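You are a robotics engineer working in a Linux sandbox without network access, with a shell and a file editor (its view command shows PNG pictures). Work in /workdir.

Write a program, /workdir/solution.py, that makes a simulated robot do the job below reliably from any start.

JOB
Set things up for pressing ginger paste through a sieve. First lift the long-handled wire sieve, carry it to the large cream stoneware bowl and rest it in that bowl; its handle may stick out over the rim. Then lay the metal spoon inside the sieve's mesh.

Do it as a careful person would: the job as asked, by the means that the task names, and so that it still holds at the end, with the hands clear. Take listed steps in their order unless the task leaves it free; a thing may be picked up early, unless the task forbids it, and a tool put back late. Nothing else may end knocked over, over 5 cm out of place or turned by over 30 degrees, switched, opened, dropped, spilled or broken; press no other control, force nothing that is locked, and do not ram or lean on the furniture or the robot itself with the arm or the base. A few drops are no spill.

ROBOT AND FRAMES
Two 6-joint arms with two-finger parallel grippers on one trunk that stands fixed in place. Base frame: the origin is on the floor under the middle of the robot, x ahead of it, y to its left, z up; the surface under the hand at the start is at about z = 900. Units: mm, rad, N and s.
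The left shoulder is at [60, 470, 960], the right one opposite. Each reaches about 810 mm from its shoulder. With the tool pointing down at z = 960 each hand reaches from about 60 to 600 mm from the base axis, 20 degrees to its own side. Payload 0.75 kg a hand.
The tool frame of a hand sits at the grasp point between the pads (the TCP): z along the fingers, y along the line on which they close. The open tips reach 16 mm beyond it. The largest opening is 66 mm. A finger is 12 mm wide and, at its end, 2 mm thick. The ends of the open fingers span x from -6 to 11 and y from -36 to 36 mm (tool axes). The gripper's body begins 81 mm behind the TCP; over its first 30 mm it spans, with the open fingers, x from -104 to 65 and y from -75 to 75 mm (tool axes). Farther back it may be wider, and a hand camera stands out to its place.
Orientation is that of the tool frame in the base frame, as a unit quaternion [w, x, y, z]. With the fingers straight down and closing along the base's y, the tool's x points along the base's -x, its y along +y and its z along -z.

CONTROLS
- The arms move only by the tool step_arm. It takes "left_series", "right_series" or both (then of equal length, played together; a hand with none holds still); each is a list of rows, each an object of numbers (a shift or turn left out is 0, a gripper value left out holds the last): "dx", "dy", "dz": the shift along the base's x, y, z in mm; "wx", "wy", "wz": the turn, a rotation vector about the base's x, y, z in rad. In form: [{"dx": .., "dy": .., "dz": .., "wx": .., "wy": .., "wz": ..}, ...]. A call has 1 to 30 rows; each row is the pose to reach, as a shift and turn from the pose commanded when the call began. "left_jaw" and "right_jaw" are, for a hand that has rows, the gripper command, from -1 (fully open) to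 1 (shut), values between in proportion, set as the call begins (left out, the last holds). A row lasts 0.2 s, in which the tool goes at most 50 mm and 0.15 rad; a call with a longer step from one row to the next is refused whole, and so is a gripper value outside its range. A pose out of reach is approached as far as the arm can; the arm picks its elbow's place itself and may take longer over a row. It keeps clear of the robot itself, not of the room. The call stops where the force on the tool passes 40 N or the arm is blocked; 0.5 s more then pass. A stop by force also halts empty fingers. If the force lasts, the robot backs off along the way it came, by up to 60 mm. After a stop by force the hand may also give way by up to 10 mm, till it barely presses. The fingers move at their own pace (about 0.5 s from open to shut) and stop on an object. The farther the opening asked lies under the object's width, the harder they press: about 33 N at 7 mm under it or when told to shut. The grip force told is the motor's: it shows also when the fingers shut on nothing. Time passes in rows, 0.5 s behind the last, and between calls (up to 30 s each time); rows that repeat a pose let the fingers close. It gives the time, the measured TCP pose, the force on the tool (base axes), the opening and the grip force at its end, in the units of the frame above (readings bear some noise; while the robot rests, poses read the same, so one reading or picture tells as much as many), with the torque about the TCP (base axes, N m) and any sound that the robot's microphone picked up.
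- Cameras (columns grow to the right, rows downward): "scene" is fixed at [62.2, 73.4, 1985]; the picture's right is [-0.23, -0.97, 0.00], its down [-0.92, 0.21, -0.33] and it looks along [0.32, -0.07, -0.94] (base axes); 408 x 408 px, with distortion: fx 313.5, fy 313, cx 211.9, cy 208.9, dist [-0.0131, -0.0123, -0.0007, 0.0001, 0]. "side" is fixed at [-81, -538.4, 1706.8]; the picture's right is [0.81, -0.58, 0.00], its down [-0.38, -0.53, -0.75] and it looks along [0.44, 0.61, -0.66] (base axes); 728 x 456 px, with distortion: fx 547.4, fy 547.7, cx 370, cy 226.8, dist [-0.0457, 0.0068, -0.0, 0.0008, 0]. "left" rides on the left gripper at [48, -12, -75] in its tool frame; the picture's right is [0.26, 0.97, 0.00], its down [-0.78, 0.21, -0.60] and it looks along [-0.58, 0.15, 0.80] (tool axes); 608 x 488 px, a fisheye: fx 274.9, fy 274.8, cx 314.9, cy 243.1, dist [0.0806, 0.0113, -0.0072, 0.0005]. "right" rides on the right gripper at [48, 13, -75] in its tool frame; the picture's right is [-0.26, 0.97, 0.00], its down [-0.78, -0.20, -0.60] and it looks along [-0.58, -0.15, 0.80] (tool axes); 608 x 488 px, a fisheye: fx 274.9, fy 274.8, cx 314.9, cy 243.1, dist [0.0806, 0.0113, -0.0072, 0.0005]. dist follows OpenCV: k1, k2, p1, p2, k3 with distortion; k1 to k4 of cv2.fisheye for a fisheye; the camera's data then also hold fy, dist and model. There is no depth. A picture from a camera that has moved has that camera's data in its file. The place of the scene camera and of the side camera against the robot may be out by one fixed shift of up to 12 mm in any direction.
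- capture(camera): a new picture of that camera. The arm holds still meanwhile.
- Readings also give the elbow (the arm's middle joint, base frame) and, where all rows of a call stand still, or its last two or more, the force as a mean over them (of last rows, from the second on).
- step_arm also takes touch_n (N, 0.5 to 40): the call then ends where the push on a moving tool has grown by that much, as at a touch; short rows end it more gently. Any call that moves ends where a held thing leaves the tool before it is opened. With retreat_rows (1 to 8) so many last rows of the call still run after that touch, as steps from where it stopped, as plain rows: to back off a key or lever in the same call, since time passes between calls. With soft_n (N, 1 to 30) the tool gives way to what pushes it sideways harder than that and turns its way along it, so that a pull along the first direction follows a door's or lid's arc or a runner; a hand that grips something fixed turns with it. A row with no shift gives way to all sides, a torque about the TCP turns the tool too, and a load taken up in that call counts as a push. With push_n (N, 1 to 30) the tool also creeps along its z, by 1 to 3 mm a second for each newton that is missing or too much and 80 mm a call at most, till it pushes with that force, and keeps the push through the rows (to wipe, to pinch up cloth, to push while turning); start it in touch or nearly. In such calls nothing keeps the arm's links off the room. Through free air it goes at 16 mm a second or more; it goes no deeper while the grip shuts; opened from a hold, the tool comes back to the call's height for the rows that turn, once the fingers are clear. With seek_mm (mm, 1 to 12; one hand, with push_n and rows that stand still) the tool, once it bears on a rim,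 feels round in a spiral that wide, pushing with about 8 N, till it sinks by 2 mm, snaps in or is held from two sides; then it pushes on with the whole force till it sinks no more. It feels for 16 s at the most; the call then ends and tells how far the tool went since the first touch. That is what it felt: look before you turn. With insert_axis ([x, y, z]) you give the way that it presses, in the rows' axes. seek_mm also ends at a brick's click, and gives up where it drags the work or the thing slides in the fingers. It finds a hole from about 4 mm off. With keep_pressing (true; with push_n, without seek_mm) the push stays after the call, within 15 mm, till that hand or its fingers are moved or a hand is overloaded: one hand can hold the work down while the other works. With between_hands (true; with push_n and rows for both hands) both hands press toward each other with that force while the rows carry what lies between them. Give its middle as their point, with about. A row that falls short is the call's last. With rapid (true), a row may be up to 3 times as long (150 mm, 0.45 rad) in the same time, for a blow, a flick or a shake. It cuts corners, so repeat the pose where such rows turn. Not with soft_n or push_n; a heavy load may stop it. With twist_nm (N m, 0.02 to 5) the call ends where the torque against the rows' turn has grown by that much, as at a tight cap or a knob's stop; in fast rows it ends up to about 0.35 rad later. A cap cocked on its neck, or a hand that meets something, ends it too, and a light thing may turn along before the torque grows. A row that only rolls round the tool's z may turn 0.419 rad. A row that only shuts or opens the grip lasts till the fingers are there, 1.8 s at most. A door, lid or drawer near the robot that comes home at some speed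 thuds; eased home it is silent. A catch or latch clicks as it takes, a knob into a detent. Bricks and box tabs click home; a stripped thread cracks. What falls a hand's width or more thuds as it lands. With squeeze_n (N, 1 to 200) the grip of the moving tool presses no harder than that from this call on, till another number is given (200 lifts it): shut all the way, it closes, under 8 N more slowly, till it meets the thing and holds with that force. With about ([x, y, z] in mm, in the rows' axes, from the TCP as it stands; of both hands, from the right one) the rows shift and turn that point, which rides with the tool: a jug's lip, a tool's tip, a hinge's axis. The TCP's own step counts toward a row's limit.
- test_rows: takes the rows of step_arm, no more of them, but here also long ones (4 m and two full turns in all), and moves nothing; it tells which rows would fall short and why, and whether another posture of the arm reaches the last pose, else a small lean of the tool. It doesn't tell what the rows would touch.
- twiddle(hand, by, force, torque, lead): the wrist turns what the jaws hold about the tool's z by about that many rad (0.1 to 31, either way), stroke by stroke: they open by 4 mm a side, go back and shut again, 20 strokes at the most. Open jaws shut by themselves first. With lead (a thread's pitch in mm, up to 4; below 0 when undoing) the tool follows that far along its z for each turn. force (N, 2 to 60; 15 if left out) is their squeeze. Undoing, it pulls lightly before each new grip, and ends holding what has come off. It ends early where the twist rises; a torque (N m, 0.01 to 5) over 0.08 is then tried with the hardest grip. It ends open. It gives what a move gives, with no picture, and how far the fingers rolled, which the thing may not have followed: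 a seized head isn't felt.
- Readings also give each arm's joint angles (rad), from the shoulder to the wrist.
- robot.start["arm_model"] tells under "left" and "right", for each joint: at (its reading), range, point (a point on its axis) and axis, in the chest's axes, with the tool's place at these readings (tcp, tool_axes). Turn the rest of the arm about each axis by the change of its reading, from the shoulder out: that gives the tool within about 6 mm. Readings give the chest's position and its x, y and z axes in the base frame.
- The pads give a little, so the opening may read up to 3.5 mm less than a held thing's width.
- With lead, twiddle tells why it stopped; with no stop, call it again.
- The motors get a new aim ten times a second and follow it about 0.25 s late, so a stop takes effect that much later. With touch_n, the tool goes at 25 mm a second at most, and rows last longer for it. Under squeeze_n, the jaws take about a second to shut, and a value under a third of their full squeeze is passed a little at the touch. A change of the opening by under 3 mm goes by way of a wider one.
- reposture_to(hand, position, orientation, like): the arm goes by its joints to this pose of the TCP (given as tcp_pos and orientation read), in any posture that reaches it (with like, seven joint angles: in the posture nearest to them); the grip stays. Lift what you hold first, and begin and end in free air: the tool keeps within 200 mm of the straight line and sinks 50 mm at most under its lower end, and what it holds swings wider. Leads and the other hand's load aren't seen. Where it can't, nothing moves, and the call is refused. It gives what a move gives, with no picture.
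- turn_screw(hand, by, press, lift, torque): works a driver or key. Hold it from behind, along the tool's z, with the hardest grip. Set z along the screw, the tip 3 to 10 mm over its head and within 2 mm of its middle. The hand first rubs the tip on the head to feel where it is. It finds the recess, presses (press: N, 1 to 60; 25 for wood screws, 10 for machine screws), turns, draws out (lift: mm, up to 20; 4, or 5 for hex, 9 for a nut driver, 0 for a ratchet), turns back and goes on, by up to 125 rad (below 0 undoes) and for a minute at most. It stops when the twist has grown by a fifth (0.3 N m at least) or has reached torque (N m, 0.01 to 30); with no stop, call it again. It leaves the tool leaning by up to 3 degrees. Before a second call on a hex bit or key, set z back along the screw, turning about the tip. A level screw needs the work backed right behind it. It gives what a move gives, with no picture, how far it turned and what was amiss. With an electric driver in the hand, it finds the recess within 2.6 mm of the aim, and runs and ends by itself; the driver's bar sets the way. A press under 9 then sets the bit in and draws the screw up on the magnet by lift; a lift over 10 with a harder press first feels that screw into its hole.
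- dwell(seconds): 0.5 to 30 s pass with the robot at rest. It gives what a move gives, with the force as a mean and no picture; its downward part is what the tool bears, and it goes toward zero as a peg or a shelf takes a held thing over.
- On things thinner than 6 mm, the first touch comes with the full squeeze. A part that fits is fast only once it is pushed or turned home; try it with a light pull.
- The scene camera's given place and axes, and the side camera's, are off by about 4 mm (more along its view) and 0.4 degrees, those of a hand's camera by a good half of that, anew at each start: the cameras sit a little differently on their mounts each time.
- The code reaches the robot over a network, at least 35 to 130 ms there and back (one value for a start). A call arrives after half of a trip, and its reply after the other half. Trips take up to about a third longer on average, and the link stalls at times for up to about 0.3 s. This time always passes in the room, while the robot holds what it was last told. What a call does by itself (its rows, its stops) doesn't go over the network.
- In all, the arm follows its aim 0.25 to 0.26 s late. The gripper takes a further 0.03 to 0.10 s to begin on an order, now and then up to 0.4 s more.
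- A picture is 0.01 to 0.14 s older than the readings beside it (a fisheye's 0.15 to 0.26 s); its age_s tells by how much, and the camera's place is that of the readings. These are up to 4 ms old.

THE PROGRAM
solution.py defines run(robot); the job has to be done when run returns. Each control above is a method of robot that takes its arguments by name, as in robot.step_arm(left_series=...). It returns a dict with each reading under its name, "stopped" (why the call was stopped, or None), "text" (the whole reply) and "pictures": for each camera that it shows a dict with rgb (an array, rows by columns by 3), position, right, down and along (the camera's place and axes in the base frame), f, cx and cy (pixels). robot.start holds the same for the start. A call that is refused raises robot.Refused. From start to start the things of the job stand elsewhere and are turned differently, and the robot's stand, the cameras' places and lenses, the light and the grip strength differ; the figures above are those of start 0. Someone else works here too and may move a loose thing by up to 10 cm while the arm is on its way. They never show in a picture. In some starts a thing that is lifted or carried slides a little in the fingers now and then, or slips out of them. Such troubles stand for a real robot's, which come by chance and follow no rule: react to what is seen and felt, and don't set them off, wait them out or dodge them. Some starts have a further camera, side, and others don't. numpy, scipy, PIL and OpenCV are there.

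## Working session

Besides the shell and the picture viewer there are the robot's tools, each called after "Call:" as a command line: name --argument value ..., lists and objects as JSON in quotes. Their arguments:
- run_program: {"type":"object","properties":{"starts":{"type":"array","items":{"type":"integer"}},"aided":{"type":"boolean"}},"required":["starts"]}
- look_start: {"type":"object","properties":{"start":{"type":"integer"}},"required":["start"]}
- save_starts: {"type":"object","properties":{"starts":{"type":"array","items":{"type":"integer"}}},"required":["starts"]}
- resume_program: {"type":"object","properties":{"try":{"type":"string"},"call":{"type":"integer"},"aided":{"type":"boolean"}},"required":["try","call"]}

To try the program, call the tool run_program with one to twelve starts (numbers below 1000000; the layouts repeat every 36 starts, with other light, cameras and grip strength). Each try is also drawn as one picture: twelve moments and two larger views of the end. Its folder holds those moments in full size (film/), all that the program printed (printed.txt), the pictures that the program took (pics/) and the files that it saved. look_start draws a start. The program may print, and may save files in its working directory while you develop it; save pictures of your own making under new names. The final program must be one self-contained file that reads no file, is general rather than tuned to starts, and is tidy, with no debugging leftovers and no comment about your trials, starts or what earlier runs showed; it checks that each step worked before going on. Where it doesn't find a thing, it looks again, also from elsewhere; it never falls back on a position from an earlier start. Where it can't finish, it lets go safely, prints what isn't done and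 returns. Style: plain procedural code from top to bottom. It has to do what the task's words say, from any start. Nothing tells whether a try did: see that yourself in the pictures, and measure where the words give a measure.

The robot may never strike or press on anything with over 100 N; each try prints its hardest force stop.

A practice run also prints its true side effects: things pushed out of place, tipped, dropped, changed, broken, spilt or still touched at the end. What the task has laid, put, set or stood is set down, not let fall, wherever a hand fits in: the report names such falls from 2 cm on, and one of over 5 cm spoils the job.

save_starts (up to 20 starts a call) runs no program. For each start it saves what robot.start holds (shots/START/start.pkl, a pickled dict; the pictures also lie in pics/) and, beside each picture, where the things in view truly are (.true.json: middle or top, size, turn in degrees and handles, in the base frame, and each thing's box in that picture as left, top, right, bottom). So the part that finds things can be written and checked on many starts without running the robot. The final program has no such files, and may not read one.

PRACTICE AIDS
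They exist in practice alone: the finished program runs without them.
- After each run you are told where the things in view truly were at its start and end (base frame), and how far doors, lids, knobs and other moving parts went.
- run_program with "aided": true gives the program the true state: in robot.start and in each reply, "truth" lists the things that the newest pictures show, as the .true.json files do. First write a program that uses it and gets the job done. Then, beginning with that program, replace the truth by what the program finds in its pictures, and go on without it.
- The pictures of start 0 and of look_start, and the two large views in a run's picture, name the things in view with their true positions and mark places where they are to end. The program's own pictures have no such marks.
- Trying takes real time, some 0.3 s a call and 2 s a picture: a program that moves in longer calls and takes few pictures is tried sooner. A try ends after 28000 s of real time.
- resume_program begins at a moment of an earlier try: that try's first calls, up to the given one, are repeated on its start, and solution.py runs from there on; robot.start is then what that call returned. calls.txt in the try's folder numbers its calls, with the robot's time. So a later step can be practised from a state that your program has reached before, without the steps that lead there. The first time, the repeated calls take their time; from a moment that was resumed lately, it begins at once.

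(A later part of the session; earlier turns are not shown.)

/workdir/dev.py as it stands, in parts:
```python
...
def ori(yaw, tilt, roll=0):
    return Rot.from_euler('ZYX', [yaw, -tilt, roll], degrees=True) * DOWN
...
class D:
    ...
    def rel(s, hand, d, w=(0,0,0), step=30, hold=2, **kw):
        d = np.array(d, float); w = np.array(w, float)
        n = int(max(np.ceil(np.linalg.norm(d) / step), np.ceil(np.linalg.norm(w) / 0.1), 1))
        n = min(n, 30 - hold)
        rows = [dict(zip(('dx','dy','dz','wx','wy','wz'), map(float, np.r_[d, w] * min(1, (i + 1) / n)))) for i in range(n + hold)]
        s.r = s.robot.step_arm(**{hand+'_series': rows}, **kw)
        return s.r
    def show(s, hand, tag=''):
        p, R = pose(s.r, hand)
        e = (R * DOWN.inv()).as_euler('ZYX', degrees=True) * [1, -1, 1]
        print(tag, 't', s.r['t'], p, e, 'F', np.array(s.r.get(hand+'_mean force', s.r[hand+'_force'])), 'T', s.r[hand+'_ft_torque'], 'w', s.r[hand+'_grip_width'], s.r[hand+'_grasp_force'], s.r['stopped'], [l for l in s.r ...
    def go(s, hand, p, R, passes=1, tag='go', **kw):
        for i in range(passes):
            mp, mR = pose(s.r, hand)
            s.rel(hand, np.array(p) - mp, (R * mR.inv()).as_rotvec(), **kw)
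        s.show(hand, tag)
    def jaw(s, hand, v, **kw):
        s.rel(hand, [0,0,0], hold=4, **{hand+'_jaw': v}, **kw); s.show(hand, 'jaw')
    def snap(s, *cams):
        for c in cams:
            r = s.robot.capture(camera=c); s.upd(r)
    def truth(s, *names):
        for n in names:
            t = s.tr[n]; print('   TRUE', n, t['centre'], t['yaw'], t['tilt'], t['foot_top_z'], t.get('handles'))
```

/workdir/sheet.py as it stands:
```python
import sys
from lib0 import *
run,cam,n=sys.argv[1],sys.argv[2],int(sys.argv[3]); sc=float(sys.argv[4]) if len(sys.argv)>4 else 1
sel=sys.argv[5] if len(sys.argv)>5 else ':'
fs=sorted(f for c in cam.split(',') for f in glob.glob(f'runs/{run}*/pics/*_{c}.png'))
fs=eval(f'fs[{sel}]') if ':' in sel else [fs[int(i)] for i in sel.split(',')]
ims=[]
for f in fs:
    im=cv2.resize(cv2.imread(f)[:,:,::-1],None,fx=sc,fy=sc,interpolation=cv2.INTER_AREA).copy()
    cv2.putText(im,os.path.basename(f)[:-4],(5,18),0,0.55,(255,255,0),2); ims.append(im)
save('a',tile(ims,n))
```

View /workdir/v/a.png

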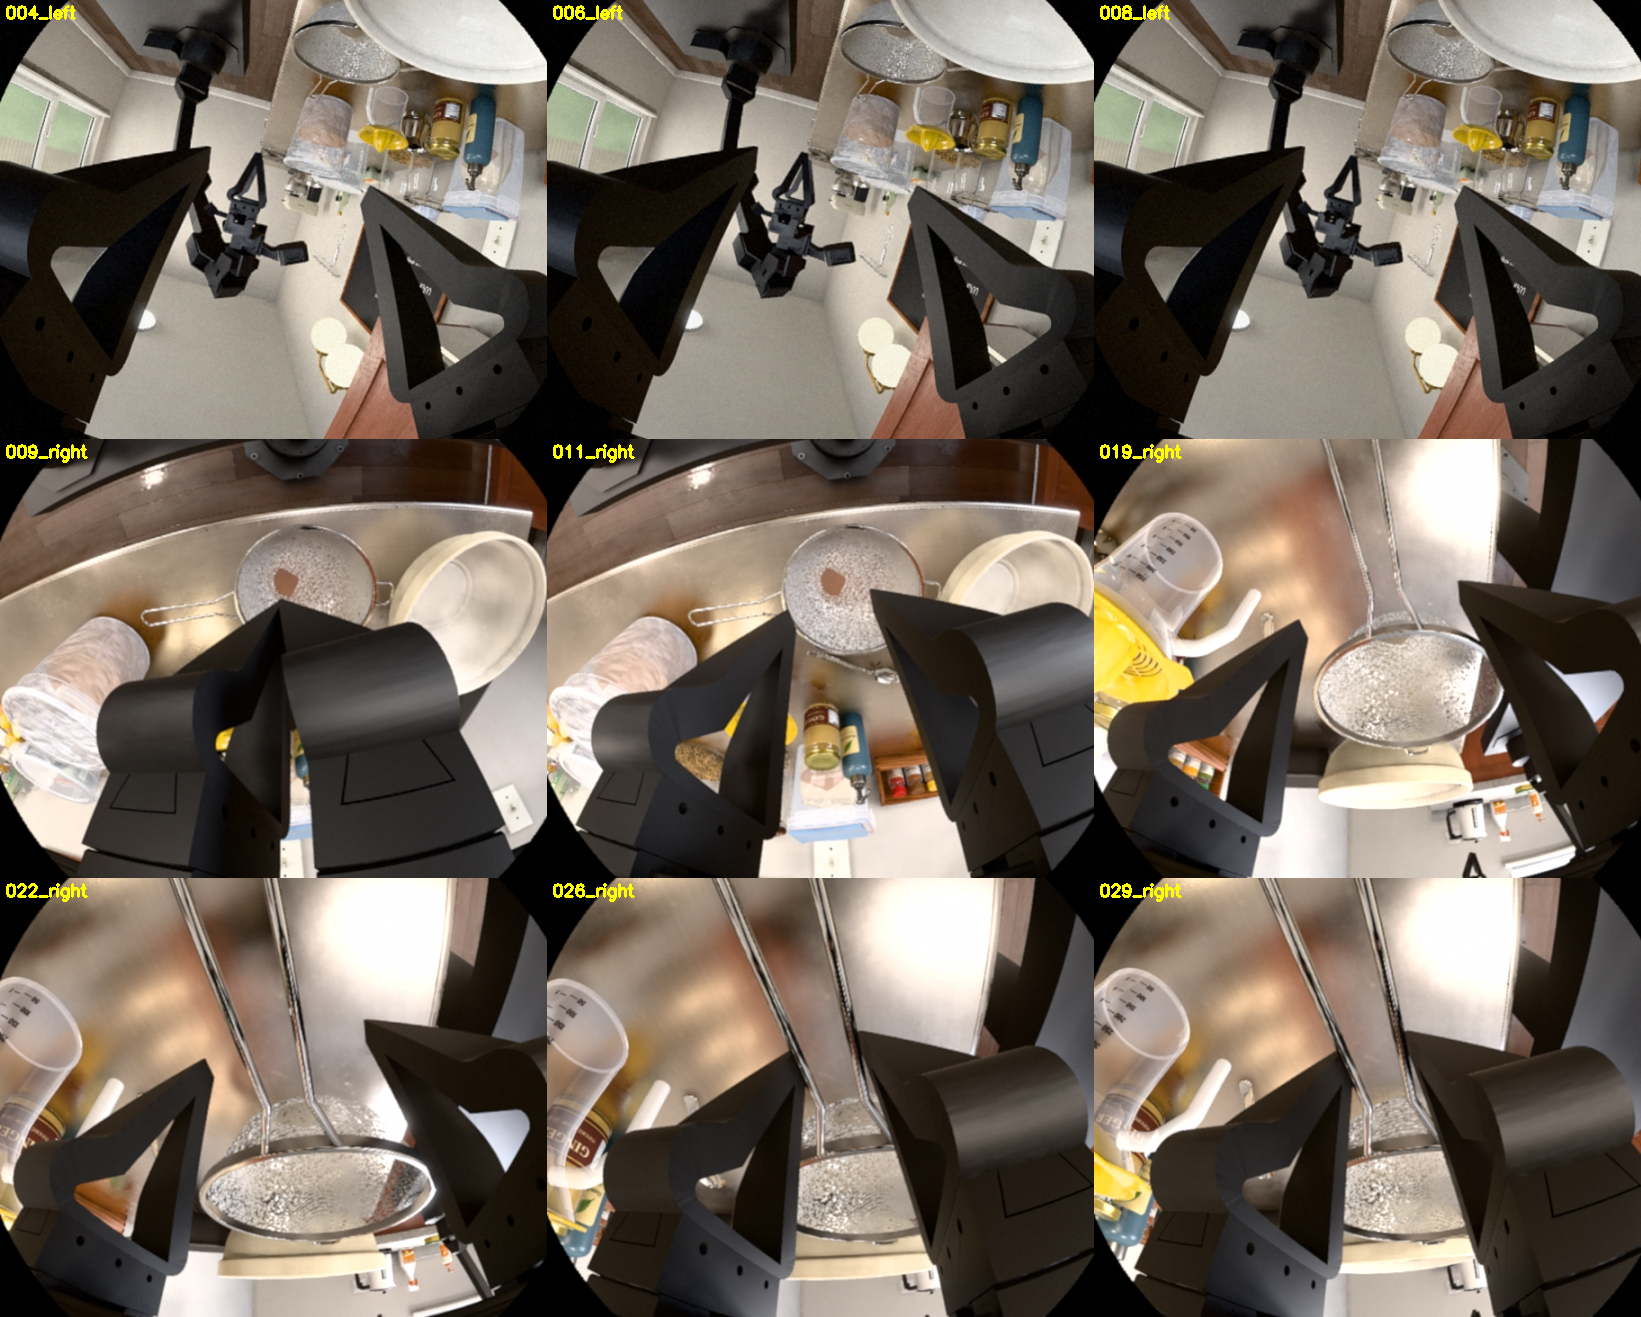

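```bash
cd /workdir
cat dev.py > solution.py; cat >> solution.py <<'E'
def run(robot):
    d = D(robot); h = 'right'
    s = d.tr['sieve']; m = np.array(s['centre']); b = np.array(d.tr['stoneware mixing bowl']['centre'])
    d.go(h, [300, -150, 1100], ori(0, 0), 2)
    d.go('left', [300, 300, 1230], ori(-90, 53))
    d.go('left', [300, -10, 1200], ori(-90, 53), 2); d.snap('left')
    d.go('left', [300, 30, 1200], ori(-90, 53), 2)
    d.go(h, [300, -150, 1100], ori(90, 0), 2); d.snap('left')
    d.go('left', [300, 470, 1160], ori(0, 0))
    xs = 150
    g = np.array([m[0], m[1] + 63 - xs, 980 - 0.11 * xs])
    R = ori(90, 35)
    d.go(h, g + [0, -10, 70], R, 2)
    d.snap('right')
    d.go(h, g, R, 2, step=15)
    d.snap('right', 'side', 'scene'); d.truth('sieve')
    d.jaw(h, 1)
    d.snap('right'); d.truth('sieve')
    d.go(h, g + [0, 0, 160], R, step=20)
    d.snap('right'); d.truth('sieve')
    u = np.array([np.cos(np.radians(60)), np.sin(np.radians(60)), 0])
    p = np.r_[b[:2], 1125] - u * xs
    d.go(h, p, ori(60, 35), step=20)
    d.snap('right', 'scene'); d.truth('sieve')
    p = np.r_[b[:2], 1060] - u * xs * 0.96
    d.go(h, p, ori(60, 35 - 22), 2, step=10)
    d.snap('right', 'side', 'scene'); d.truth('sieve')
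    for i in range(8):
        d.rel(h, [0, 0, -5], step=2.5); d.show(h); d.snap('scene'); d.truth('sieve')
    d.snap('right')
    d.jaw(h, -0.4)
    d.snap('right', 'side'); d.truth('sieve')
    d.rel(h, -u * 20 + [0, 0, 80], step=15)
    d.snap('right', 'side', 'scene'); d.truth('sieve', 'stoneware mixing bowl')
    d.go(h, [300, -200, 1150], ori(50, 20))
    d.snap('right', 'side', 'scene'); d.truth('sieve', 'stoneware mixing bowl')
E
```

```text
(no output)
```

Call:
run_program --starts '[20]' --aided true

```text
start 20: the program ran to its end; ended at 61 s after 60 calls; force stops 0; side effects: sieve was dragged, not carried; picture: runs/005_start20/film.png
truly, at the start (base frame, mm): sieve middle [350.0, -230.0, 946.0], turned -90.0 degrees; stoneware mixing bowl middle [400.0, 70.0, 962.0], turned -90.0 degrees; spoon middle [579.0, -65.0, 909.0], turned -93.0 degrees; yellow citrus reamer middle [524.0, -337.0, 1030.0], turned -90.0 degrees; juicer cup middle [516.0, -336.0, 961.0], turned -90.0 degrees; batter tub lid middle [423.0, -535.0, 1105.0], turned -90.0 degrees; hand soap pump middle [675.0, -186.0, 1091.0], slid to -0.0 (shut 0.0, open 12.0); gold jar lid middle [644.0, -253.0, 1022.0], turned -70.0 degrees; batter tub middle [423.0, -535.0, 1003.0], turned -90.0 degrees; ginger paste jar middle [644.0, -253.0, 962.0], turned -70.0 degrees
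truly, at the end (base frame, mm): sieve middle [345.0, -323.0, 939.0], turned -91.0 degrees; stoneware mixing bowl middle [400.0, 70.0, 962.0], turned -90.0 degrees; spoon middle [579.0, -65.0, 909.0], turned -93.0 degrees; yellow citrus reamer middle [524.0, -337.0, 1030.0], turned -90.0 degrees; juicer cup middle [516.0, -336.0, 961.0], turned -90.0 degrees; batter tub lid middle [423.0, -535.0, 1105.0], turned -90.0 degrees; gold jar lid middle [644.0, -253.0, 1022.0], turned -70.0 degrees; hand soap pump middle [675.0, -186.0, 1091.0], slid to -0.0 (shut 0.0, open 12.0); batter tub middle [423.0, -535.0, 1003.0], turned -90.0 degrees; ginger paste jar middle [644.0, -253.0, 962.0], turned -70.0 degrees; hand soap bottle middle [683.0, -190.0, 986.0], turned -65.0 degrees; steel milk jug middle [619.0, -386.0, 947.0], turned -150.0 degrees; front lid clip middle [738.0, -266.0, 1100.0], turned to 0.0 degrees (shut 0.0, open 110.0)
truly, parts that move: hand soap pump slides from 0 (shut) to 12 (open) mm: -0 at the start, -0 to -0 on the way, -0 at the end; front lid clip turns from 0 (shut) to 110 (open) degrees: 0 at the start, 0 to 0 on the way, 0 at the end
.35, -0.17, 0.04] w 0.0 26.1 None []
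   TRUE sieve [345.0, -323.0, 939.0] -91.0 15 [846.0, 1031.0] [[345.0, -432.0, 926.0]]
go t 43.4 [ 327.8  -54.6 1060.8] [60.  12.9  0. ] F [-7.  -9.5 -3.6] T [-0.31, 0.27, -0.05] w 0.0 26.0 None []
   TRUE sieve [345.0, -323.0, 939.0] -91.0 15 [846.0, 1031.0] [[345.0, -432.0, 926.0]]
 t 44.9 [ 328.6  -54.1 1056.5] [60.  12.9  0. ] F [2.  5.1 6.5] T [-0.33, 0.25, -0.06] w 0.0 26.0 None []
   TRUE sieve [345.0, -323.0, 939.0] -91.0 15 [846.0, 1031.0] [[345.0, -432.0, 926.0]]
 t 46.3 [ 329.   -54.3 1050.3] [60.  12.9  0. ] F [3.5 5.9 6.5] T [-0.34, 0.28, -0.03] w 0.0 25.7 None []
   TRUE sieve [345.0, -323.0, 939.0] -91.0 15 [846.0, 1031.0] [[345.0, -432.0, 926.0]]
 t 47.7 [ 329.1  -54.3 1043.9] [60.  12.6  0. ] F [3.4 6.5 6.2] T [-0.33, 0.26, -0.04] w 0.0 25.5 None []
   TRUE sieve [345.0, -323.0, 939.0] -91.0 15 [846.0, 1031.0] [[345.0, -432.0, 926.0]]
 t 49.1 [ 329.2  -54.6 1037.9] [60.  12.6  0. ] F [4.3 7.6 6.3] T [-0.32, 0.29, -0.01] w 0.0 25.4 None []
   TRUE sieve [345.0, -323.0, 939.0] -91.0 15 [846.0, 1031.0] [[345.0, -432.0, 926.0]]
 t 50.5 [ 329.3  -54.6 1033.1] [60.  12.4 -0. ] F [5.  7.  6.1] T [-0.31, 0.24, 0.02] w 0.0 25.8 None []
   TRUE sieve [345.0, -323.0, 939.0] -91.0 15 [846.0, 1031.0] [[345.0, -432.0, 926.0]]
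 t 51.9 [ 329.5  -54.1 1029. ] [60.  12.7 -0. ] F [4.4 5.  6.3] T [-0.35, 0.31, 0.04] w 0.0 25.9 None []
   TRUE sieve [345.0, -323.0, 939.0] -91.0 15 [846.0, 1031.0] [[345.0, -432.0, 926.0]]
 t 53.3 [ 329.4  -54.5 1023. ] [60.  12.5 -0.1] F [5.  6.1 6.2] T [-0.31, 0.26, 0.04] w 0.0 25.4 None []
   TRUE sieve [345.0, -323.0, 939.0] -91.0 15 [846.0, 1031.0] [[345.0, -432.0, 926.0]]
 t 54.7 [ 328.8  -54.6 1017.6] [60.  12.5 -0.1] F [4.6 6.6 5.5] T [-0.35, 0.26, 0.0] w 0.0 26.2 None []
   TRUE sieve [345.0, -323.0, 939.0] -91.0 15 [846.0, 1031.0] [[345.0, -432.0, 926.0]]
jaw t 56.5 [ 328.9  -55.1 1015. ] [60.  12.5 -0.1] F [5.5 7.6 4.7] T [-0.24, 0.2, -0.01] w 45.9 0.1 None []
   TRUE sieve [345.0, -323.0, 939.0] -91.0 15 [846.0, 1031.0] [[345.0, -432.0, 926.0]]
   TRUE sieve [345.0, -323.0, 939.0] -91.0 15 [846.0, 1031.0] [[345.0, -432.0, 926.0]]
   TRUE stoneware mixing bowl [400.0, 70.0, 962.0] -90.0 0 [900.0, 1025.0] None
go t 61.1 [ 301.7 -197.9 1165.3] [50.  21.3 -0.1] F [ 8.5 10.5  8. ] T [0.33, -0.27, 0.03] w 45.9 0.0 None []
   TRUE sieve [345.0, -323.0, 939.0] -91.0 15 [846.0, 1031.0] [[345.0, -432.0, 926.0]]
   TRUE stoneware mixing bowl [400.0, 70.0, 962.0] -90.0 0 [900.0, 1025.0] None
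```

```bash
cd /workdir; head -18 runs/005_start20/printed.txt;  python3 sheet.py 005 left,right 3 0.9 2:8
```

```text
go t 3.1 [ 299.7 -149.  1095.2] [-0.  -0.3 -0.6] F [10.2 11.9  7.4] T [-0.29, 0.22, 0.05] w 66.1 0.1 None []
go t 7.7 [ 299.   301.6 1228.8] [-88.7  53.4  -0.9] F [-8.9  0.7 -9.6] T [0.08, -0.13, 0.25] w 66.1 0.0 None []
go t 12.0 [ 301.6  -12.6 1199.4] [-90.2  52.8   0.2] F [-2.9  5.6 -2.7] T [0.37, 0.06, -0.17] w 66.1 0.1 None []
go t 14.5 [ 300.2   29.9 1200.4] [-90.1  53.3  -0.1] F [ 10.6 -14.9   7.8] T [-0.13, -0.21, 0.25] w 66.1 0.1 None []
go t 19.8 [ 302.4 -150.3 1101.7] [89.9  0.2  0.1] F [4.2 4.  7.2] T [-0.32, 0.32, -0.05] w 66.1 0.0 None []
go t 24.4 [ 291.9  476.9 1174.9] [-1.   1.3  0.9] F [ -7.7  -0.7 -10.5] T [-0.1, -0.37, -0.05] w 66.1 0.0 None []
go t 27.9 [ 348.5 -328.  1033.5] [89.8 35.1  0.3] F [ 3.8 -1.6  1.1] T [0.12, 0.34, 0.23] w 66.1 0.0 None []
go t 31.1 [ 350.2 -314.6  965.6] [90.4 35.2 -0.8] F [ 0.7 -0.4  8. ] T [-0.11, 0.22, 0.17] w 65.9 0.2 None []
   TRUE sieve [344.0, -323.0, 939.0] -90.0 15 [850.0, 1028.0] [[343.0, -432.0, 925.0]]
jaw t 33.2 [ 349.6 -314.9  963.4] [90.3 35.2 -0.4] F [-1.4  0.3  4.5] T [0.11, -0.06, -0.11] w 0.0 25.6 None []
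   TRUE sieve [345.0, -323.0, 939.0] -91.0 15 [846.0, 1031.0] [[345.0, -432.0, 926.0]]
go t 36.0 [ 353.6 -318.2 1112.4] [88.6 34.4  2.1] F [ 1.  -0.4 -7.8] T [0.17, -0.36, -0.22] w 0.0 26.1 None []
   TRUE sieve [345.0, -323.0, 939.0] -91.0 15 [846.0, 1031.0] [[345.0, -432.0, 926.0]]
go t 39.8 [ 323.1  -59.8 1129. ] [61.4 34.8 -2.2] F [ -6.6 -12.3  -9. ] T [0.35, -0.17, 0.04] w 0.0 26.1 None []
   TRUE sieve [345.0, -323.0, 939.0] -91.0 15 [846.0, 1031.0] [[345.0, -432.0, 926.0]]
go t 43.4 [ 327.8  -54.6 1060.8] [60.  12.9  0. ] F [-7.  -9.5 -3.6] T [-0.31, 0.27, -0.05] w 0.0 26.0 None []
   TRUE sieve [345.0, -323.0, 939.0] -91.0 15 [846.0, 1031.0] [[345.0, -432.0, 926.0]]
 t 44.9 [ 328.6  -54.1 1056.5] [60.  12.9  0. ] F [2.  5.1 6.5] T [-0.33, 0.25, -0.06] w 0.0 26.0 None []
```

View /workdir/v/a.png

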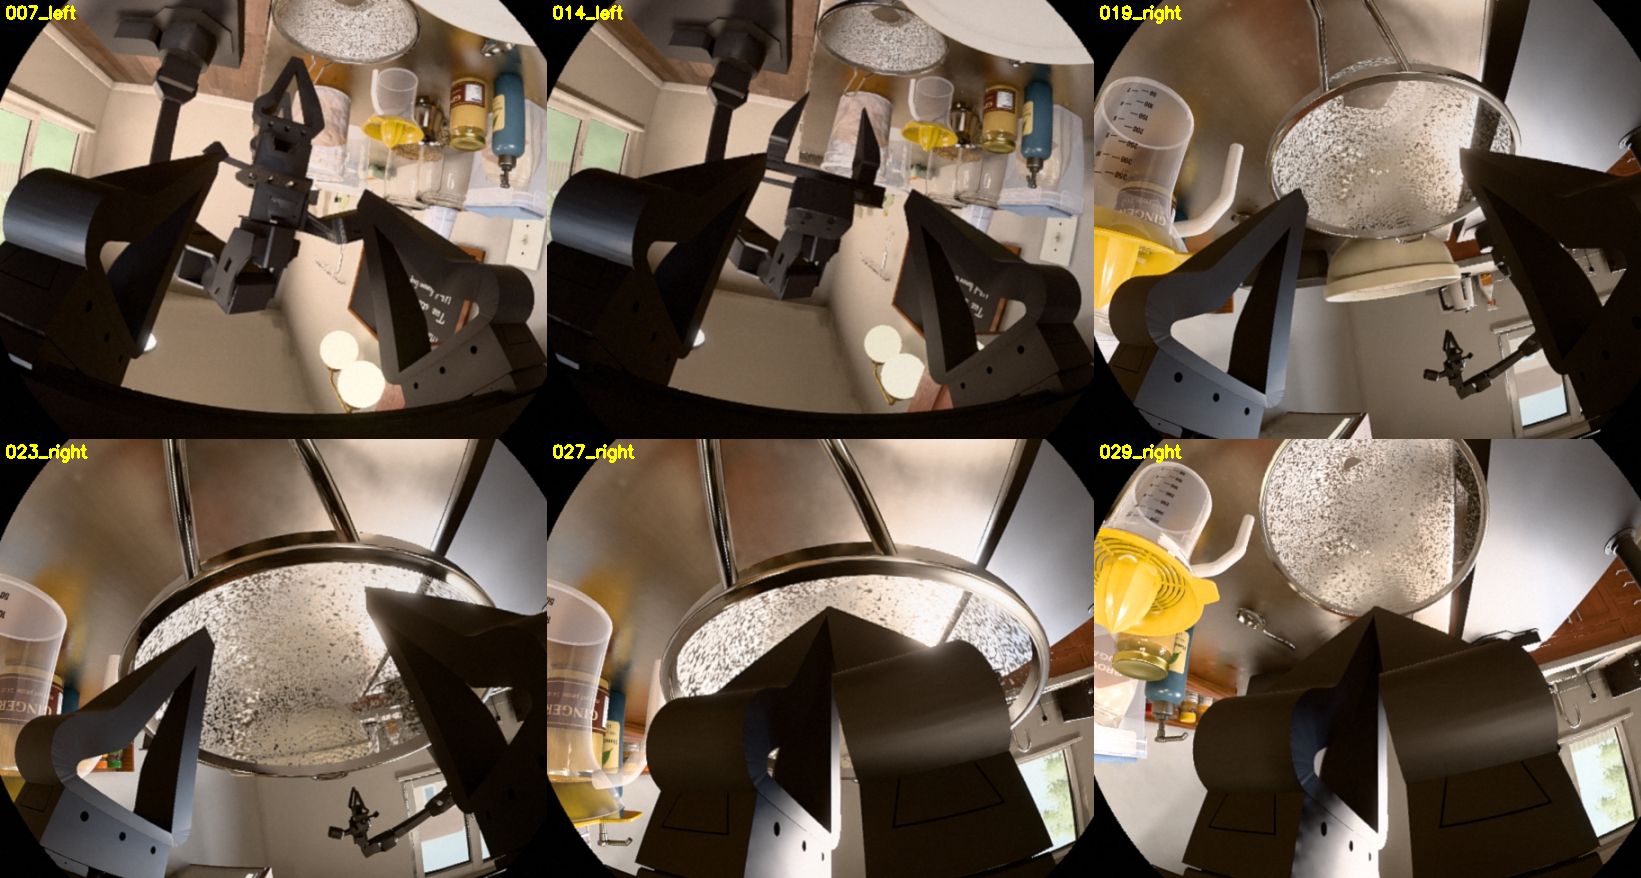

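```bash
cd /workdir; ls runs/005_start20/film; head -24 runs/005_start20/calls.txt | tr '\n' ';'; grep -l . runs/005_start20/pics/*.true.json 2>/dev/null | head
```

```text
00_0s.png
01_13s.png
02_24s.png
03_30s.png
04_40s.png
05_44s.png
06_46s.png
07_49s.png
08_52s.png
09_53s.png
10_59s.png
11_61s.png
1 2.0 s step_arm;2 3.1 s step_arm;3 7.7 s step_arm;4 10.8 s step_arm;5 12.0 s step_arm;6 12.0 s capture;7 13.4 s step_arm;8 14.5 s step_arm;9 18.7 s step_arm;10 19.8 s step_arm;11 19.9 s capture;12 24.4 s step_arm;13 26.8 s step_arm;14 27.9 s step_arm;15 28.0 s capture;16 29.9 s step_arm;17 31.1 s step_arm;18 31.1 s capture;19 31.2 s capture;20 31.2 s capture;21 33.2 s step_arm;22 33.2 s capture;23 36.0 s step_arm;24 36.0 s capture;
```

View /workdir/runs/005_start20/film.png

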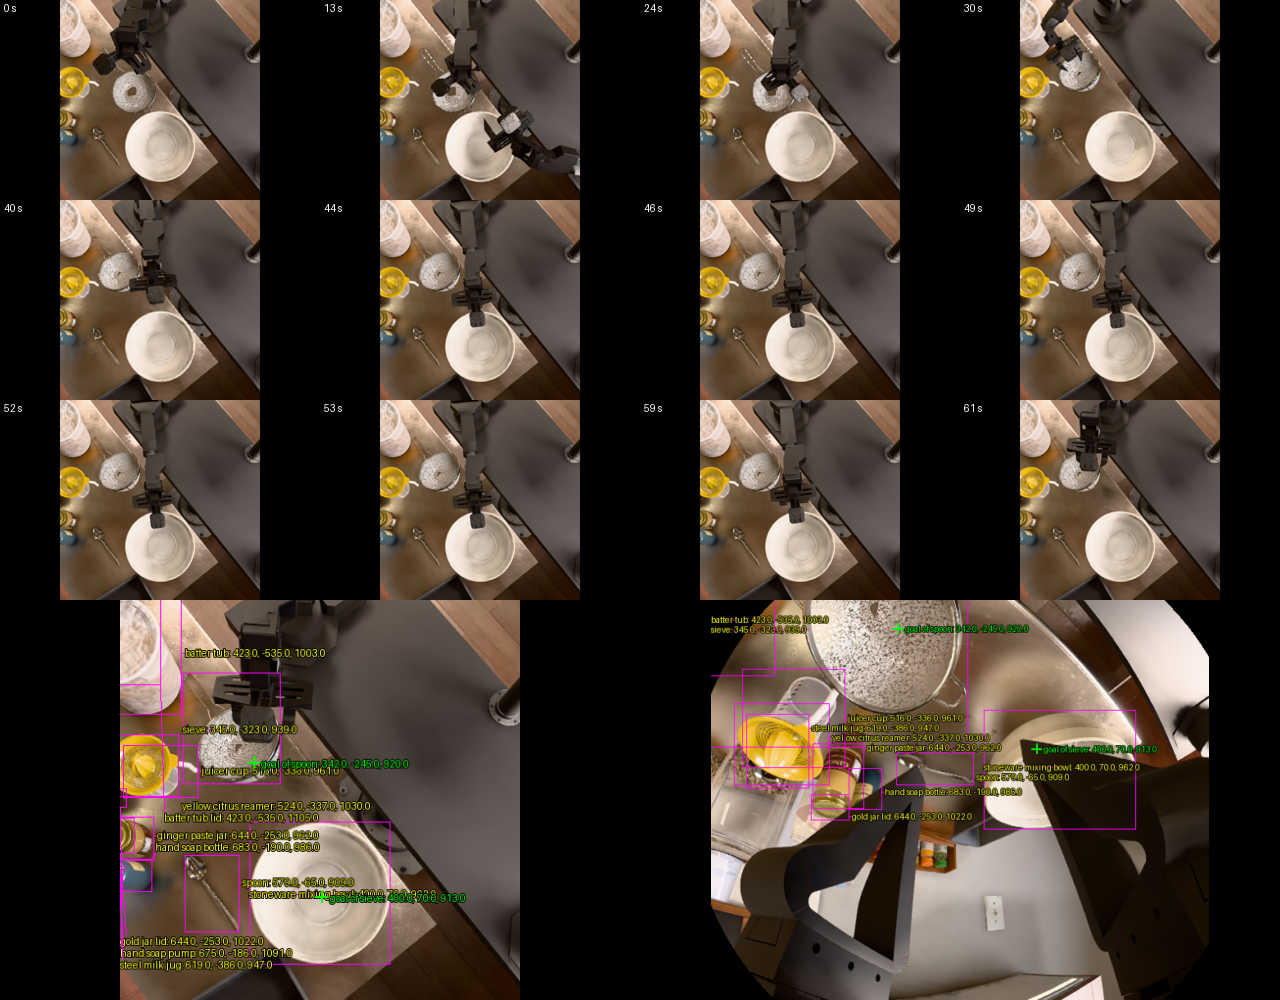

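```bash
cd /workdir
cat dev.py > solution.py; cat >> solution.py <<'E'
def run(robot):
    d = D(robot); h = 'right'
    s = d.tr['sieve']; m = np.array(s['centre']); b = np.array(d.tr['stoneware mixing bowl']['centre'])
    xs = 185
    C = np.array([m[0], m[1] + 63, 980])
    def gp(pitch): return C + xs * np.array([0, -np.cos(np.radians(pitch)), np.sin(np.radians(pitch))])
    g = gp(-6.3)
    R = ori(90, 15)
    d.go(h, [g[0] - 30, g[1], 1160], ori(80, 10))
    d.go(h, g + [0, -10, 70], R, 2)
    d.snap('right')
    d.go(h, g, R, 2, step=15)
    d.snap('right'); d.truth('sieve')
    d.jaw(h, 1)
    d.snap('right'); d.truth('sieve')
    d.rel(h, [0, 0, 50], step=15); d.show(h)
    d.snap('right'); d.truth('sieve')
    robot.dwell(seconds=5)
    d.snap('right'); d.truth('sieve')
    d.go(h, g + [0, 0, 8], R, 2, step=10)
    d.snap('right'); d.truth('sieve')
    for sq in (12, 8, 5, 3):
        d.jaw(h, 1, squeeze_n=sq)
        d.snap('right'); d.truth('sieve')
    d.go(h, gp(5), ori(90, 20), step=8)
    d.snap('right'); d.truth('sieve')
    d.go(h, gp(16), ori(90, 30), step=8)
    d.snap('right', 'side'); d.truth('sieve')
    d.jaw(h, 1, squeeze_n=200)
    d.snap('right'); d.truth('sieve')
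    d.go(h, [g[0] - 20, g[1] + 30, 1110], ori(85, 45), step=20)
    d.snap('right'); d.truth('sieve')
    u = np.array([np.cos(np.radians(57)), np.sin(np.radians(57)), 0])
    p = np.r_[b[:2], 1120] - u * xs
    d.go(h, p, ori(57, 45), step=20)
    d.snap('right', 'scene'); d.truth('sieve')
    p = np.r_[b[:2], 1075] - u * xs * 0.96
    d.go(h, p, ori(57, 30), 2, step=10)
    d.snap('right', 'side', 'scene'); d.truth('sieve')
    for i in range(8):
        d.rel(h, [0, 0, -5], step=2.5); d.show(h); d.snap('scene'); d.truth('sieve')
    d.snap('right')
    d.jaw(h, -0.4)
    d.snap('right', 'side'); d.truth('sieve')
    d.rel(h, -u * 30 + [0, 0, 60], step=15)
    d.snap('right', 'side', 'scene'); d.truth('sieve', 'stoneware mixing bowl')
    d.go(h, [300, -200, 1150], ori(50, 20))
    d.snap('right', 'side', 'scene'); d.truth('sieve', 'stoneware mixing bowl')
E
```

```text
(no output)
```

Call:
run_program --starts '[2]' --aided true

```text
start 2: the program ran to its end; ended at 65 s after 69 calls; force stops 1, the hardest at 40 N; side effects: none; picture: runs/006_start2/film.png
truly, at the start (base frame, mm): sieve middle [400.0, -180.0, 946.0], turned -90.0 degrees; stoneware mixing bowl middle [450.0, 120.0, 962.0], turned -90.0 degrees; spoon middle [569.0, -116.0, 909.0], turned 63.0 degrees; batter tub lid middle [473.0, -485.0, 1105.0], turned -90.0 degrees; batter tub middle [473.0, -485.0, 1003.0], turned -90.0 degrees; yellow citrus reamer middle [574.0, -287.0, 1030.0], turned -90.0 degrees; spare tub lid middle [627.0, -659.0, 1107.0], turned -90.0 degrees; juicer cup middle [566.0, -286.0, 961.0], turned -90.0 degrees; spare tub middle [627.0, -662.0, 1004.0], turned -90.0 degrees
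truly, at the end (base frame, mm): sieve middle [291.0, -138.0, 946.0], turned -120.0 degrees; stoneware mixing bowl middle [454.0, 129.0, 962.0], turned -91.0 degrees; spoon middle [569.0, -116.0, 909.0], turned 63.0 degrees; yellow citrus reamer middle [574.0, -287.0, 1030.0], turned -90.0 degrees; batter tub lid middle [473.0, -485.0, 1105.0], turned -90.0 degrees; juicer cup middle [566.0, -286.0, 961.0], turned -90.0 degrees; batter tub middle [473.0, -485.0, 1003.0], turned -90.0 degrees; gold jar lid middle [694.0, -203.0, 1022.0], turned -70.0 degrees; hand soap pump middle [725.0, -136.0, 1091.0], slid to -0.0 (shut 0.0, open 12.0)
truly, parts that move: hand soap pump slides from 0 (shut) to 12 (open) mm: -0 at the start, -0 to -0 on the way, -0 at the end; front lid clip turns from 0 (shut) to 110 (open) degrees: 0 at the start, 0 to 0 on the way, 0 at the end
6.3  17.9] T [0.63, -0.16, 0.0] w 0.0 25.9 None []
   TRUE sieve [358.0, -9.0, 1056.0] -138.0 75 [871.0, 1241.0] [[344.0, -16.0, 1164.0]]
 t 47.4 [ 352.7  -23.7 1093.1] [56.8 33.1 -0.1] F [ -8.3 -12.8  30.4] T [1.13, -0.66, 0.0] w 0.0 26.1 None []
   TRUE sieve [358.0, -9.0, 1056.0] -139.0 75 [871.0, 1242.0] [[344.0, -15.0, 1164.0]]
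 t 49.0 [ 352.   -21.9 1093.5] [56.7 33.5  0.3] F [-4.  -5.7 38.7] T [0.0, -0.04, -0.02] w 0.0 26.7 stopped in row 4 (right hand): the force on the tool passed its limit at 40 N (the readings are from after the stop); the commanded pose is now the measured one []
   TRUE sieve [358.0, -8.0, 1056.0] -139.0 75 [871.0, 1242.0] [[344.0, -15.0, 1164.0]]
 t 50.5 [ 353.   -21.2 1093.1] [56.6 34.3  0.3] F [ 7.9 12.3 12.4] T [0.2, -0.04, 0.01] w 0.0 25.5 None []
   TRUE sieve [358.0, -9.0, 1056.0] -139.0 75 [870.0, 1242.0] [[343.0, -16.0, 1164.0]]
 t 52.0 [ 352.9  -21.4 1092.7] [56.8 34.6  0.2] F [ 7.6 11.5 14.9] T [-0.06, 0.13, 0.01] w 0.0 26.0 None []
   TRUE sieve [358.0, -9.0, 1056.0] -139.0 75 [870.0, 1241.0] [[343.0, -16.0, 1163.0]]
 t 53.4 [ 352.5  -21.  1092.3] [56.8 35.2  0.2] F [ 6.9  9.7 16.8] T [0.04, 0.07, 0.02] w 0.0 26.0 None []
   TRUE sieve [357.0, -9.0, 1055.0] -139.0 75 [870.0, 1241.0] [[342.0, -17.0, 1163.0]]
 t 54.9 [ 351.4  -22.1 1091.5] [56.8 35.6  0.2] F [ 4.3  7.5 17.3] T [0.04, -0.02, 0.0] w 0.0 26.0 None []
   TRUE sieve [357.0, -10.0, 1054.0] -139.0 74 [869.0, 1240.0] [[341.0, -19.0, 1162.0]]
 t 56.4 [ 350.7  -22.5 1090.9] [56.9 36.3  0.2] F [ 4.8  7.2 20.3] T [0.12, 0.03, 0.02] w 0.0 25.9 None []
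   TRUE sieve [356.0, -11.0, 1054.0] -139.0 74 [868.0, 1239.0] [[340.0, -20.0, 1161.0]]
 t 57.9 [ 350.6  -22.2 1090.6] [57.  36.7  0.1] F [ 3.5  6.1 21.7] T [0.16, 0.01, 0.03] w 0.0 25.4 None []
   TRUE sieve [356.0, -11.0, 1053.0] -139.0 74 [868.0, 1239.0] [[339.0, -20.0, 1161.0]]
jaw t 59.9 [ 349.9  -22.4 1090.2] [56.9 36.6  0.5] F [-3.  -3.3 13.6] T [0.76, -0.4, 0.01] w 45.6 0.0 None []
   TRUE sieve [356.0, -11.0, 1053.0] -139.0 73 [867.0, 1239.0] [[339.0, -20.0, 1161.0]]
   TRUE sieve [351.0, -13.0, 1049.0] -140.0 71 [863.0, 1236.0] [[330.0, -25.0, 1156.0]]
   TRUE stoneware mixing bowl [454.0, 129.0, 962.0] -91.0 0 [900.0, 1025.0] None
go t 64.5 [ 303.7 -198.2 1167.4] [49.9 21.6 -0.1] F [ 9.3 11.7  9.2] T [0.31, -0.16, -0.01] w 45.6 0.1 None []
   TRUE sieve [291.0, -139.0, 946.0] -120.0 3 [890.0, 1001.0] [[236.0, -232.0, 956.0]]
   TRUE stoneware mixing bowl [454.0, 129.0, 962.0] -91.0 0 [900.0, 1025.0] None
```

```bash
cd /workdir; head -32 runs/006_start2/printed.txt | sed 's/None \[\]//; s/T \[[^]]*\]//'
```

```text
go t 4.0 [ 367.8 -302.2 1158.3] [79.5 10.3  0.7] F [-12.7  -5.9 -11.3]  w 65.9 0.1 
go t 7.2 [ 400.2 -310.9 1030.2] [90.2 15.3 -0. ] F [1.5 0.6 6.8]  w 65.9 0.0 
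go t 10.5 [ 400.2 -300.6  957.8] [90.  15.1  0. ] F [4.  0.8 5.9]  w 65.9 0.1 
   TRUE sieve [400.0, -180.0, 946.0] -90.0 0 [900.0, 993.0] [[400.0, -288.0, 961.0]]
jaw t 12.4 [ 399.5 -299.6  956.9] [90. 15.  0.] F [4.8 1.2 5.8]  w 23.4 32.5 
   TRUE sieve [398.0, -180.0, 946.0] -88.0 0 [899.0, 994.0] [[400.0, -288.0, 960.0]]
 t 14.3 [ 397.7 -300.7  990.4] [90.  14.2  2.2] F [  0.7   0.8 -10.9]  w 23.4 33.2 
   TRUE sieve [393.0, -181.0, 978.0] -88.0 2 [927.0, 1030.0] [[398.0, -289.0, 994.0]]
   TRUE sieve [394.0, -181.0, 979.0] -88.0 3 [924.0, 1033.0] [[399.0, -289.0, 996.0]]
go t 23.0 [ 397.9 -300.   967.6] [90.4 15.3 -0.2] F [12.   4.4  1.7]  w 23.4 33.3 
   TRUE sieve [395.0, -181.0, 953.0] -88.0 2 [902.0, 1005.0] [[398.0, -288.0, 971.0]]
jaw t 24.7 [ 397.7 -300.1  967.5] [90.4 15.3 -0.2] F [10.6  3.9  1.2]  w 23.4 14.0 
   TRUE sieve [395.0, -181.0, 950.0] -88.0 3 [893.0, 1007.0] [[398.0, -288.0, 971.0]]
jaw t 26.4 [ 397.6 -300.   967.6] [90.2 15.4 -0.2] F [ 8.2  3.5 -0. ]  w 23.8 6.9 
   TRUE sieve [395.0, -181.0, 950.0] -88.0 4 [893.0, 1007.0] [[398.0, -288.0, 971.0]]
jaw t 28.1 [ 397.5 -300.   967.6] [90.2 15.4 -0.2] F [ 7.2  3.1 -0.7]  w 23.8 7.4 
   TRUE sieve [394.0, -181.0, 950.0] -88.0 4 [893.0, 1007.0] [[398.0, -288.0, 971.0]]
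jaw t 29.8 [ 397.4 -300.   967.7] [90.3 15.5 -0.1] F [ 7.6  3.3 -0.7]  w 23.8 3.4 
   TRUE sieve [394.0, -181.0, 950.0] -88.0 4 [893.0, 1007.0] [[398.0, -288.0, 971.0]]
go t 31.7 [ 400.1 -300.   990.5] [89.4 19.5  0.8] F [ 0.1  1.6 -9.8]  w 23.8 2.9 
   TRUE sieve [397.0, -185.0, 959.0] -88.0 11 [879.0, 1040.0] [[401.0, -288.0, 995.0]]
go t 34.0 [ 400.8 -295.2 1030.5] [89.6 30.   0.1] F [  0.4   1.9 -10. ]  w 23.8 3.2 
   TRUE sieve [397.0, -190.0, 980.0] -87.0 24 [868.0, 1092.0] [[402.0, -284.0, 1037.0]]
jaw t 35.8 [ 401.4 -295.7 1031.6] [89.9 30.2 -0.3] F [ 4.2  2.2 -7.5]  w 23.0 31.2 
   TRUE sieve [398.0, -192.0, 981.0] -87.0 24 [867.0, 1094.0] [[402.0, -284.0, 1038.0]]
go t 37.8 [ 381.4 -271.7 1108.3] [84.2 44.4  0.3] F [ 1.6  0.2 -8.6]  w 22.6 29.2 
   TRUE sieve [387.0, -193.0, 1032.0] -93.0 44 [878.0, 1185.0] [[383.0, -261.0, 1117.0]]
go t 40.7 [ 360.   -95.5 1120. ] [65.4 44.2 -1.9] F [10.6 13.3  5.1]  w 0.0 25.7 stopped in row 11 (right hand): the held thing left the tool; the commanded pose is now the measured one []
   TRUE sieve [362.0, -47.0, 1037.0] -115.0 64 [859.0, 1214.0] [[348.0, -78.0, 1140.0]]
go t 45.6 [ 351.8  -26.5 1093.1] [56.8 32.3 -0.1] F [-17.7 -26.3  17.9]  w 0.0 25.9 
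   TRUE sieve [358.0, -9.0, 1056.0] -138.0 75 [871.0, 1241.0] [[344.0, -16.0, 1164.0]]
 t 47.4 [ 352.7  -23.7 1093.1] [56.8 33.1 -0.1] F [ -8.3 -12.8  30.4]  w 0.0 26.1 
```

```bash
cd /workdir; python3 sheet.py 006 right 3 0.9 3,4,10,12,13,14
```

```text
(no output)
```

View /workdir/v/a.png

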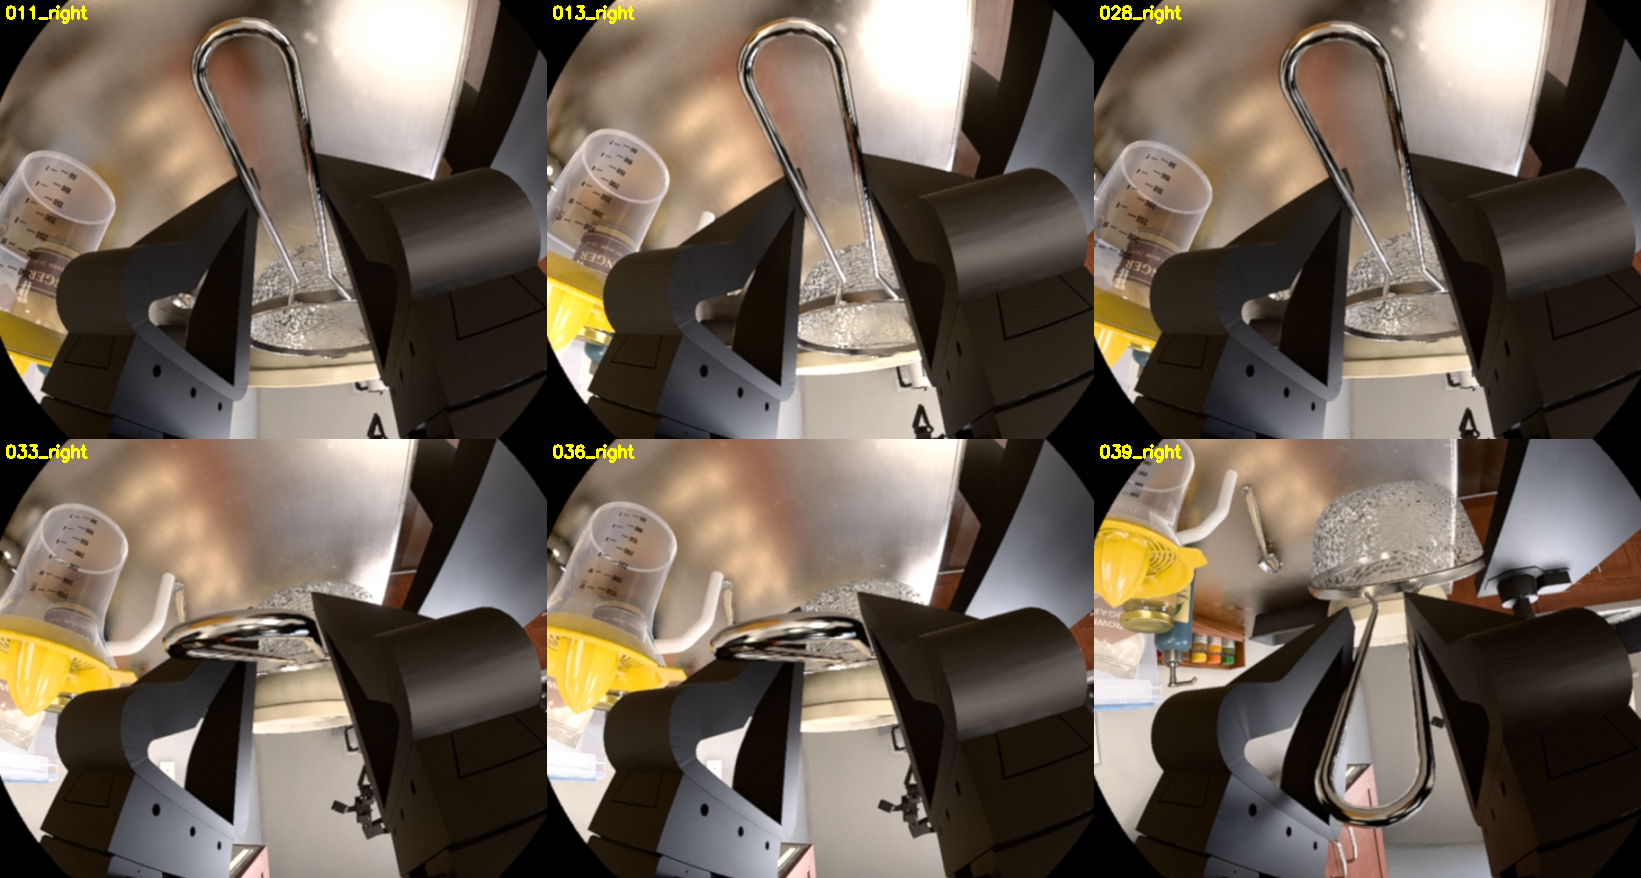

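```bash
cd /workdir
cat dev.py > solution.py; cat >> solution.py <<'E'
def run(robot):
    d = D(robot); h = 'right'
    def state():
        d.snap('right'); s = d.tr['sieve']
        m = np.array(s['centre']); hp = np.array(s['handles'][0])
        v = hp - m
        pitch = np.degrees(np.arctan2(v[2], np.hypot(v[0], v[1]))) - 7.9 - 6.3
        return hp, s['yaw'], pitch
    d.go(h, [370, -290, 1160], ori(80, 10))
    for xs, th, dz in [(140, 10, 0), (140, 10, -10), (140, 10, 8), (140, 35, 0), (140, 35, -10), (170, 15, 0), (170, 15, -10), (108, 10, 0), (125, 25, -4)]:
        hp, yaw, pitch = state()
        u = np.array([np.cos(np.radians(yaw)) * np.cos(np.radians(pitch)), np.sin(np.radians(yaw)) * np.cos(np.radians(pitch)), np.sin(np.radians(pitch))])
        R = ori(yaw + 180, th)
        g = hp + (xs - 171) * u - R.apply([0, 0, 1]) * dz
        print('=== xs', xs, 'th', th, 'dz', dz, 'pitch %.1f' % pitch, yaw, hp)
        d.go(h, g + [0, -10, 60], R, 1, right_jaw=-0.6, squeeze_n=200)
        d.go(h, g, R, 2, step=15)
        d.jaw(h, 1)
        p0 = state()[2]
        d.rel(h, [0, 0, 45], step=15)
        out = [p0, state()[2]]
        for sq in (200, 24, 18, 13, 9, 5):
            d.rel(h, [0, 0, 0], hold=6, right_jaw=1, squeeze_n=sq)
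            out.append(state()[2]); print('RES   F %.0f pitch %.1f' % (d.r['right_grasp_force'], out[-1]), d.r['right_grip_width'])
            if out[-1] - out[1] > 6: break
        print('RES', xs, th, dz, np.array(out))
        d.rel(h, [0, 0, 0], hold=2, right_jaw=1, squeeze_n=3)
        d.go(h, g + [0, 0, 2], R, 2, step=8)
        d.jaw(h, -0.6, squeeze_n=200)
        d.rel(h, [0, -10, 70], step=15)
E
```

```text
(no output)
```

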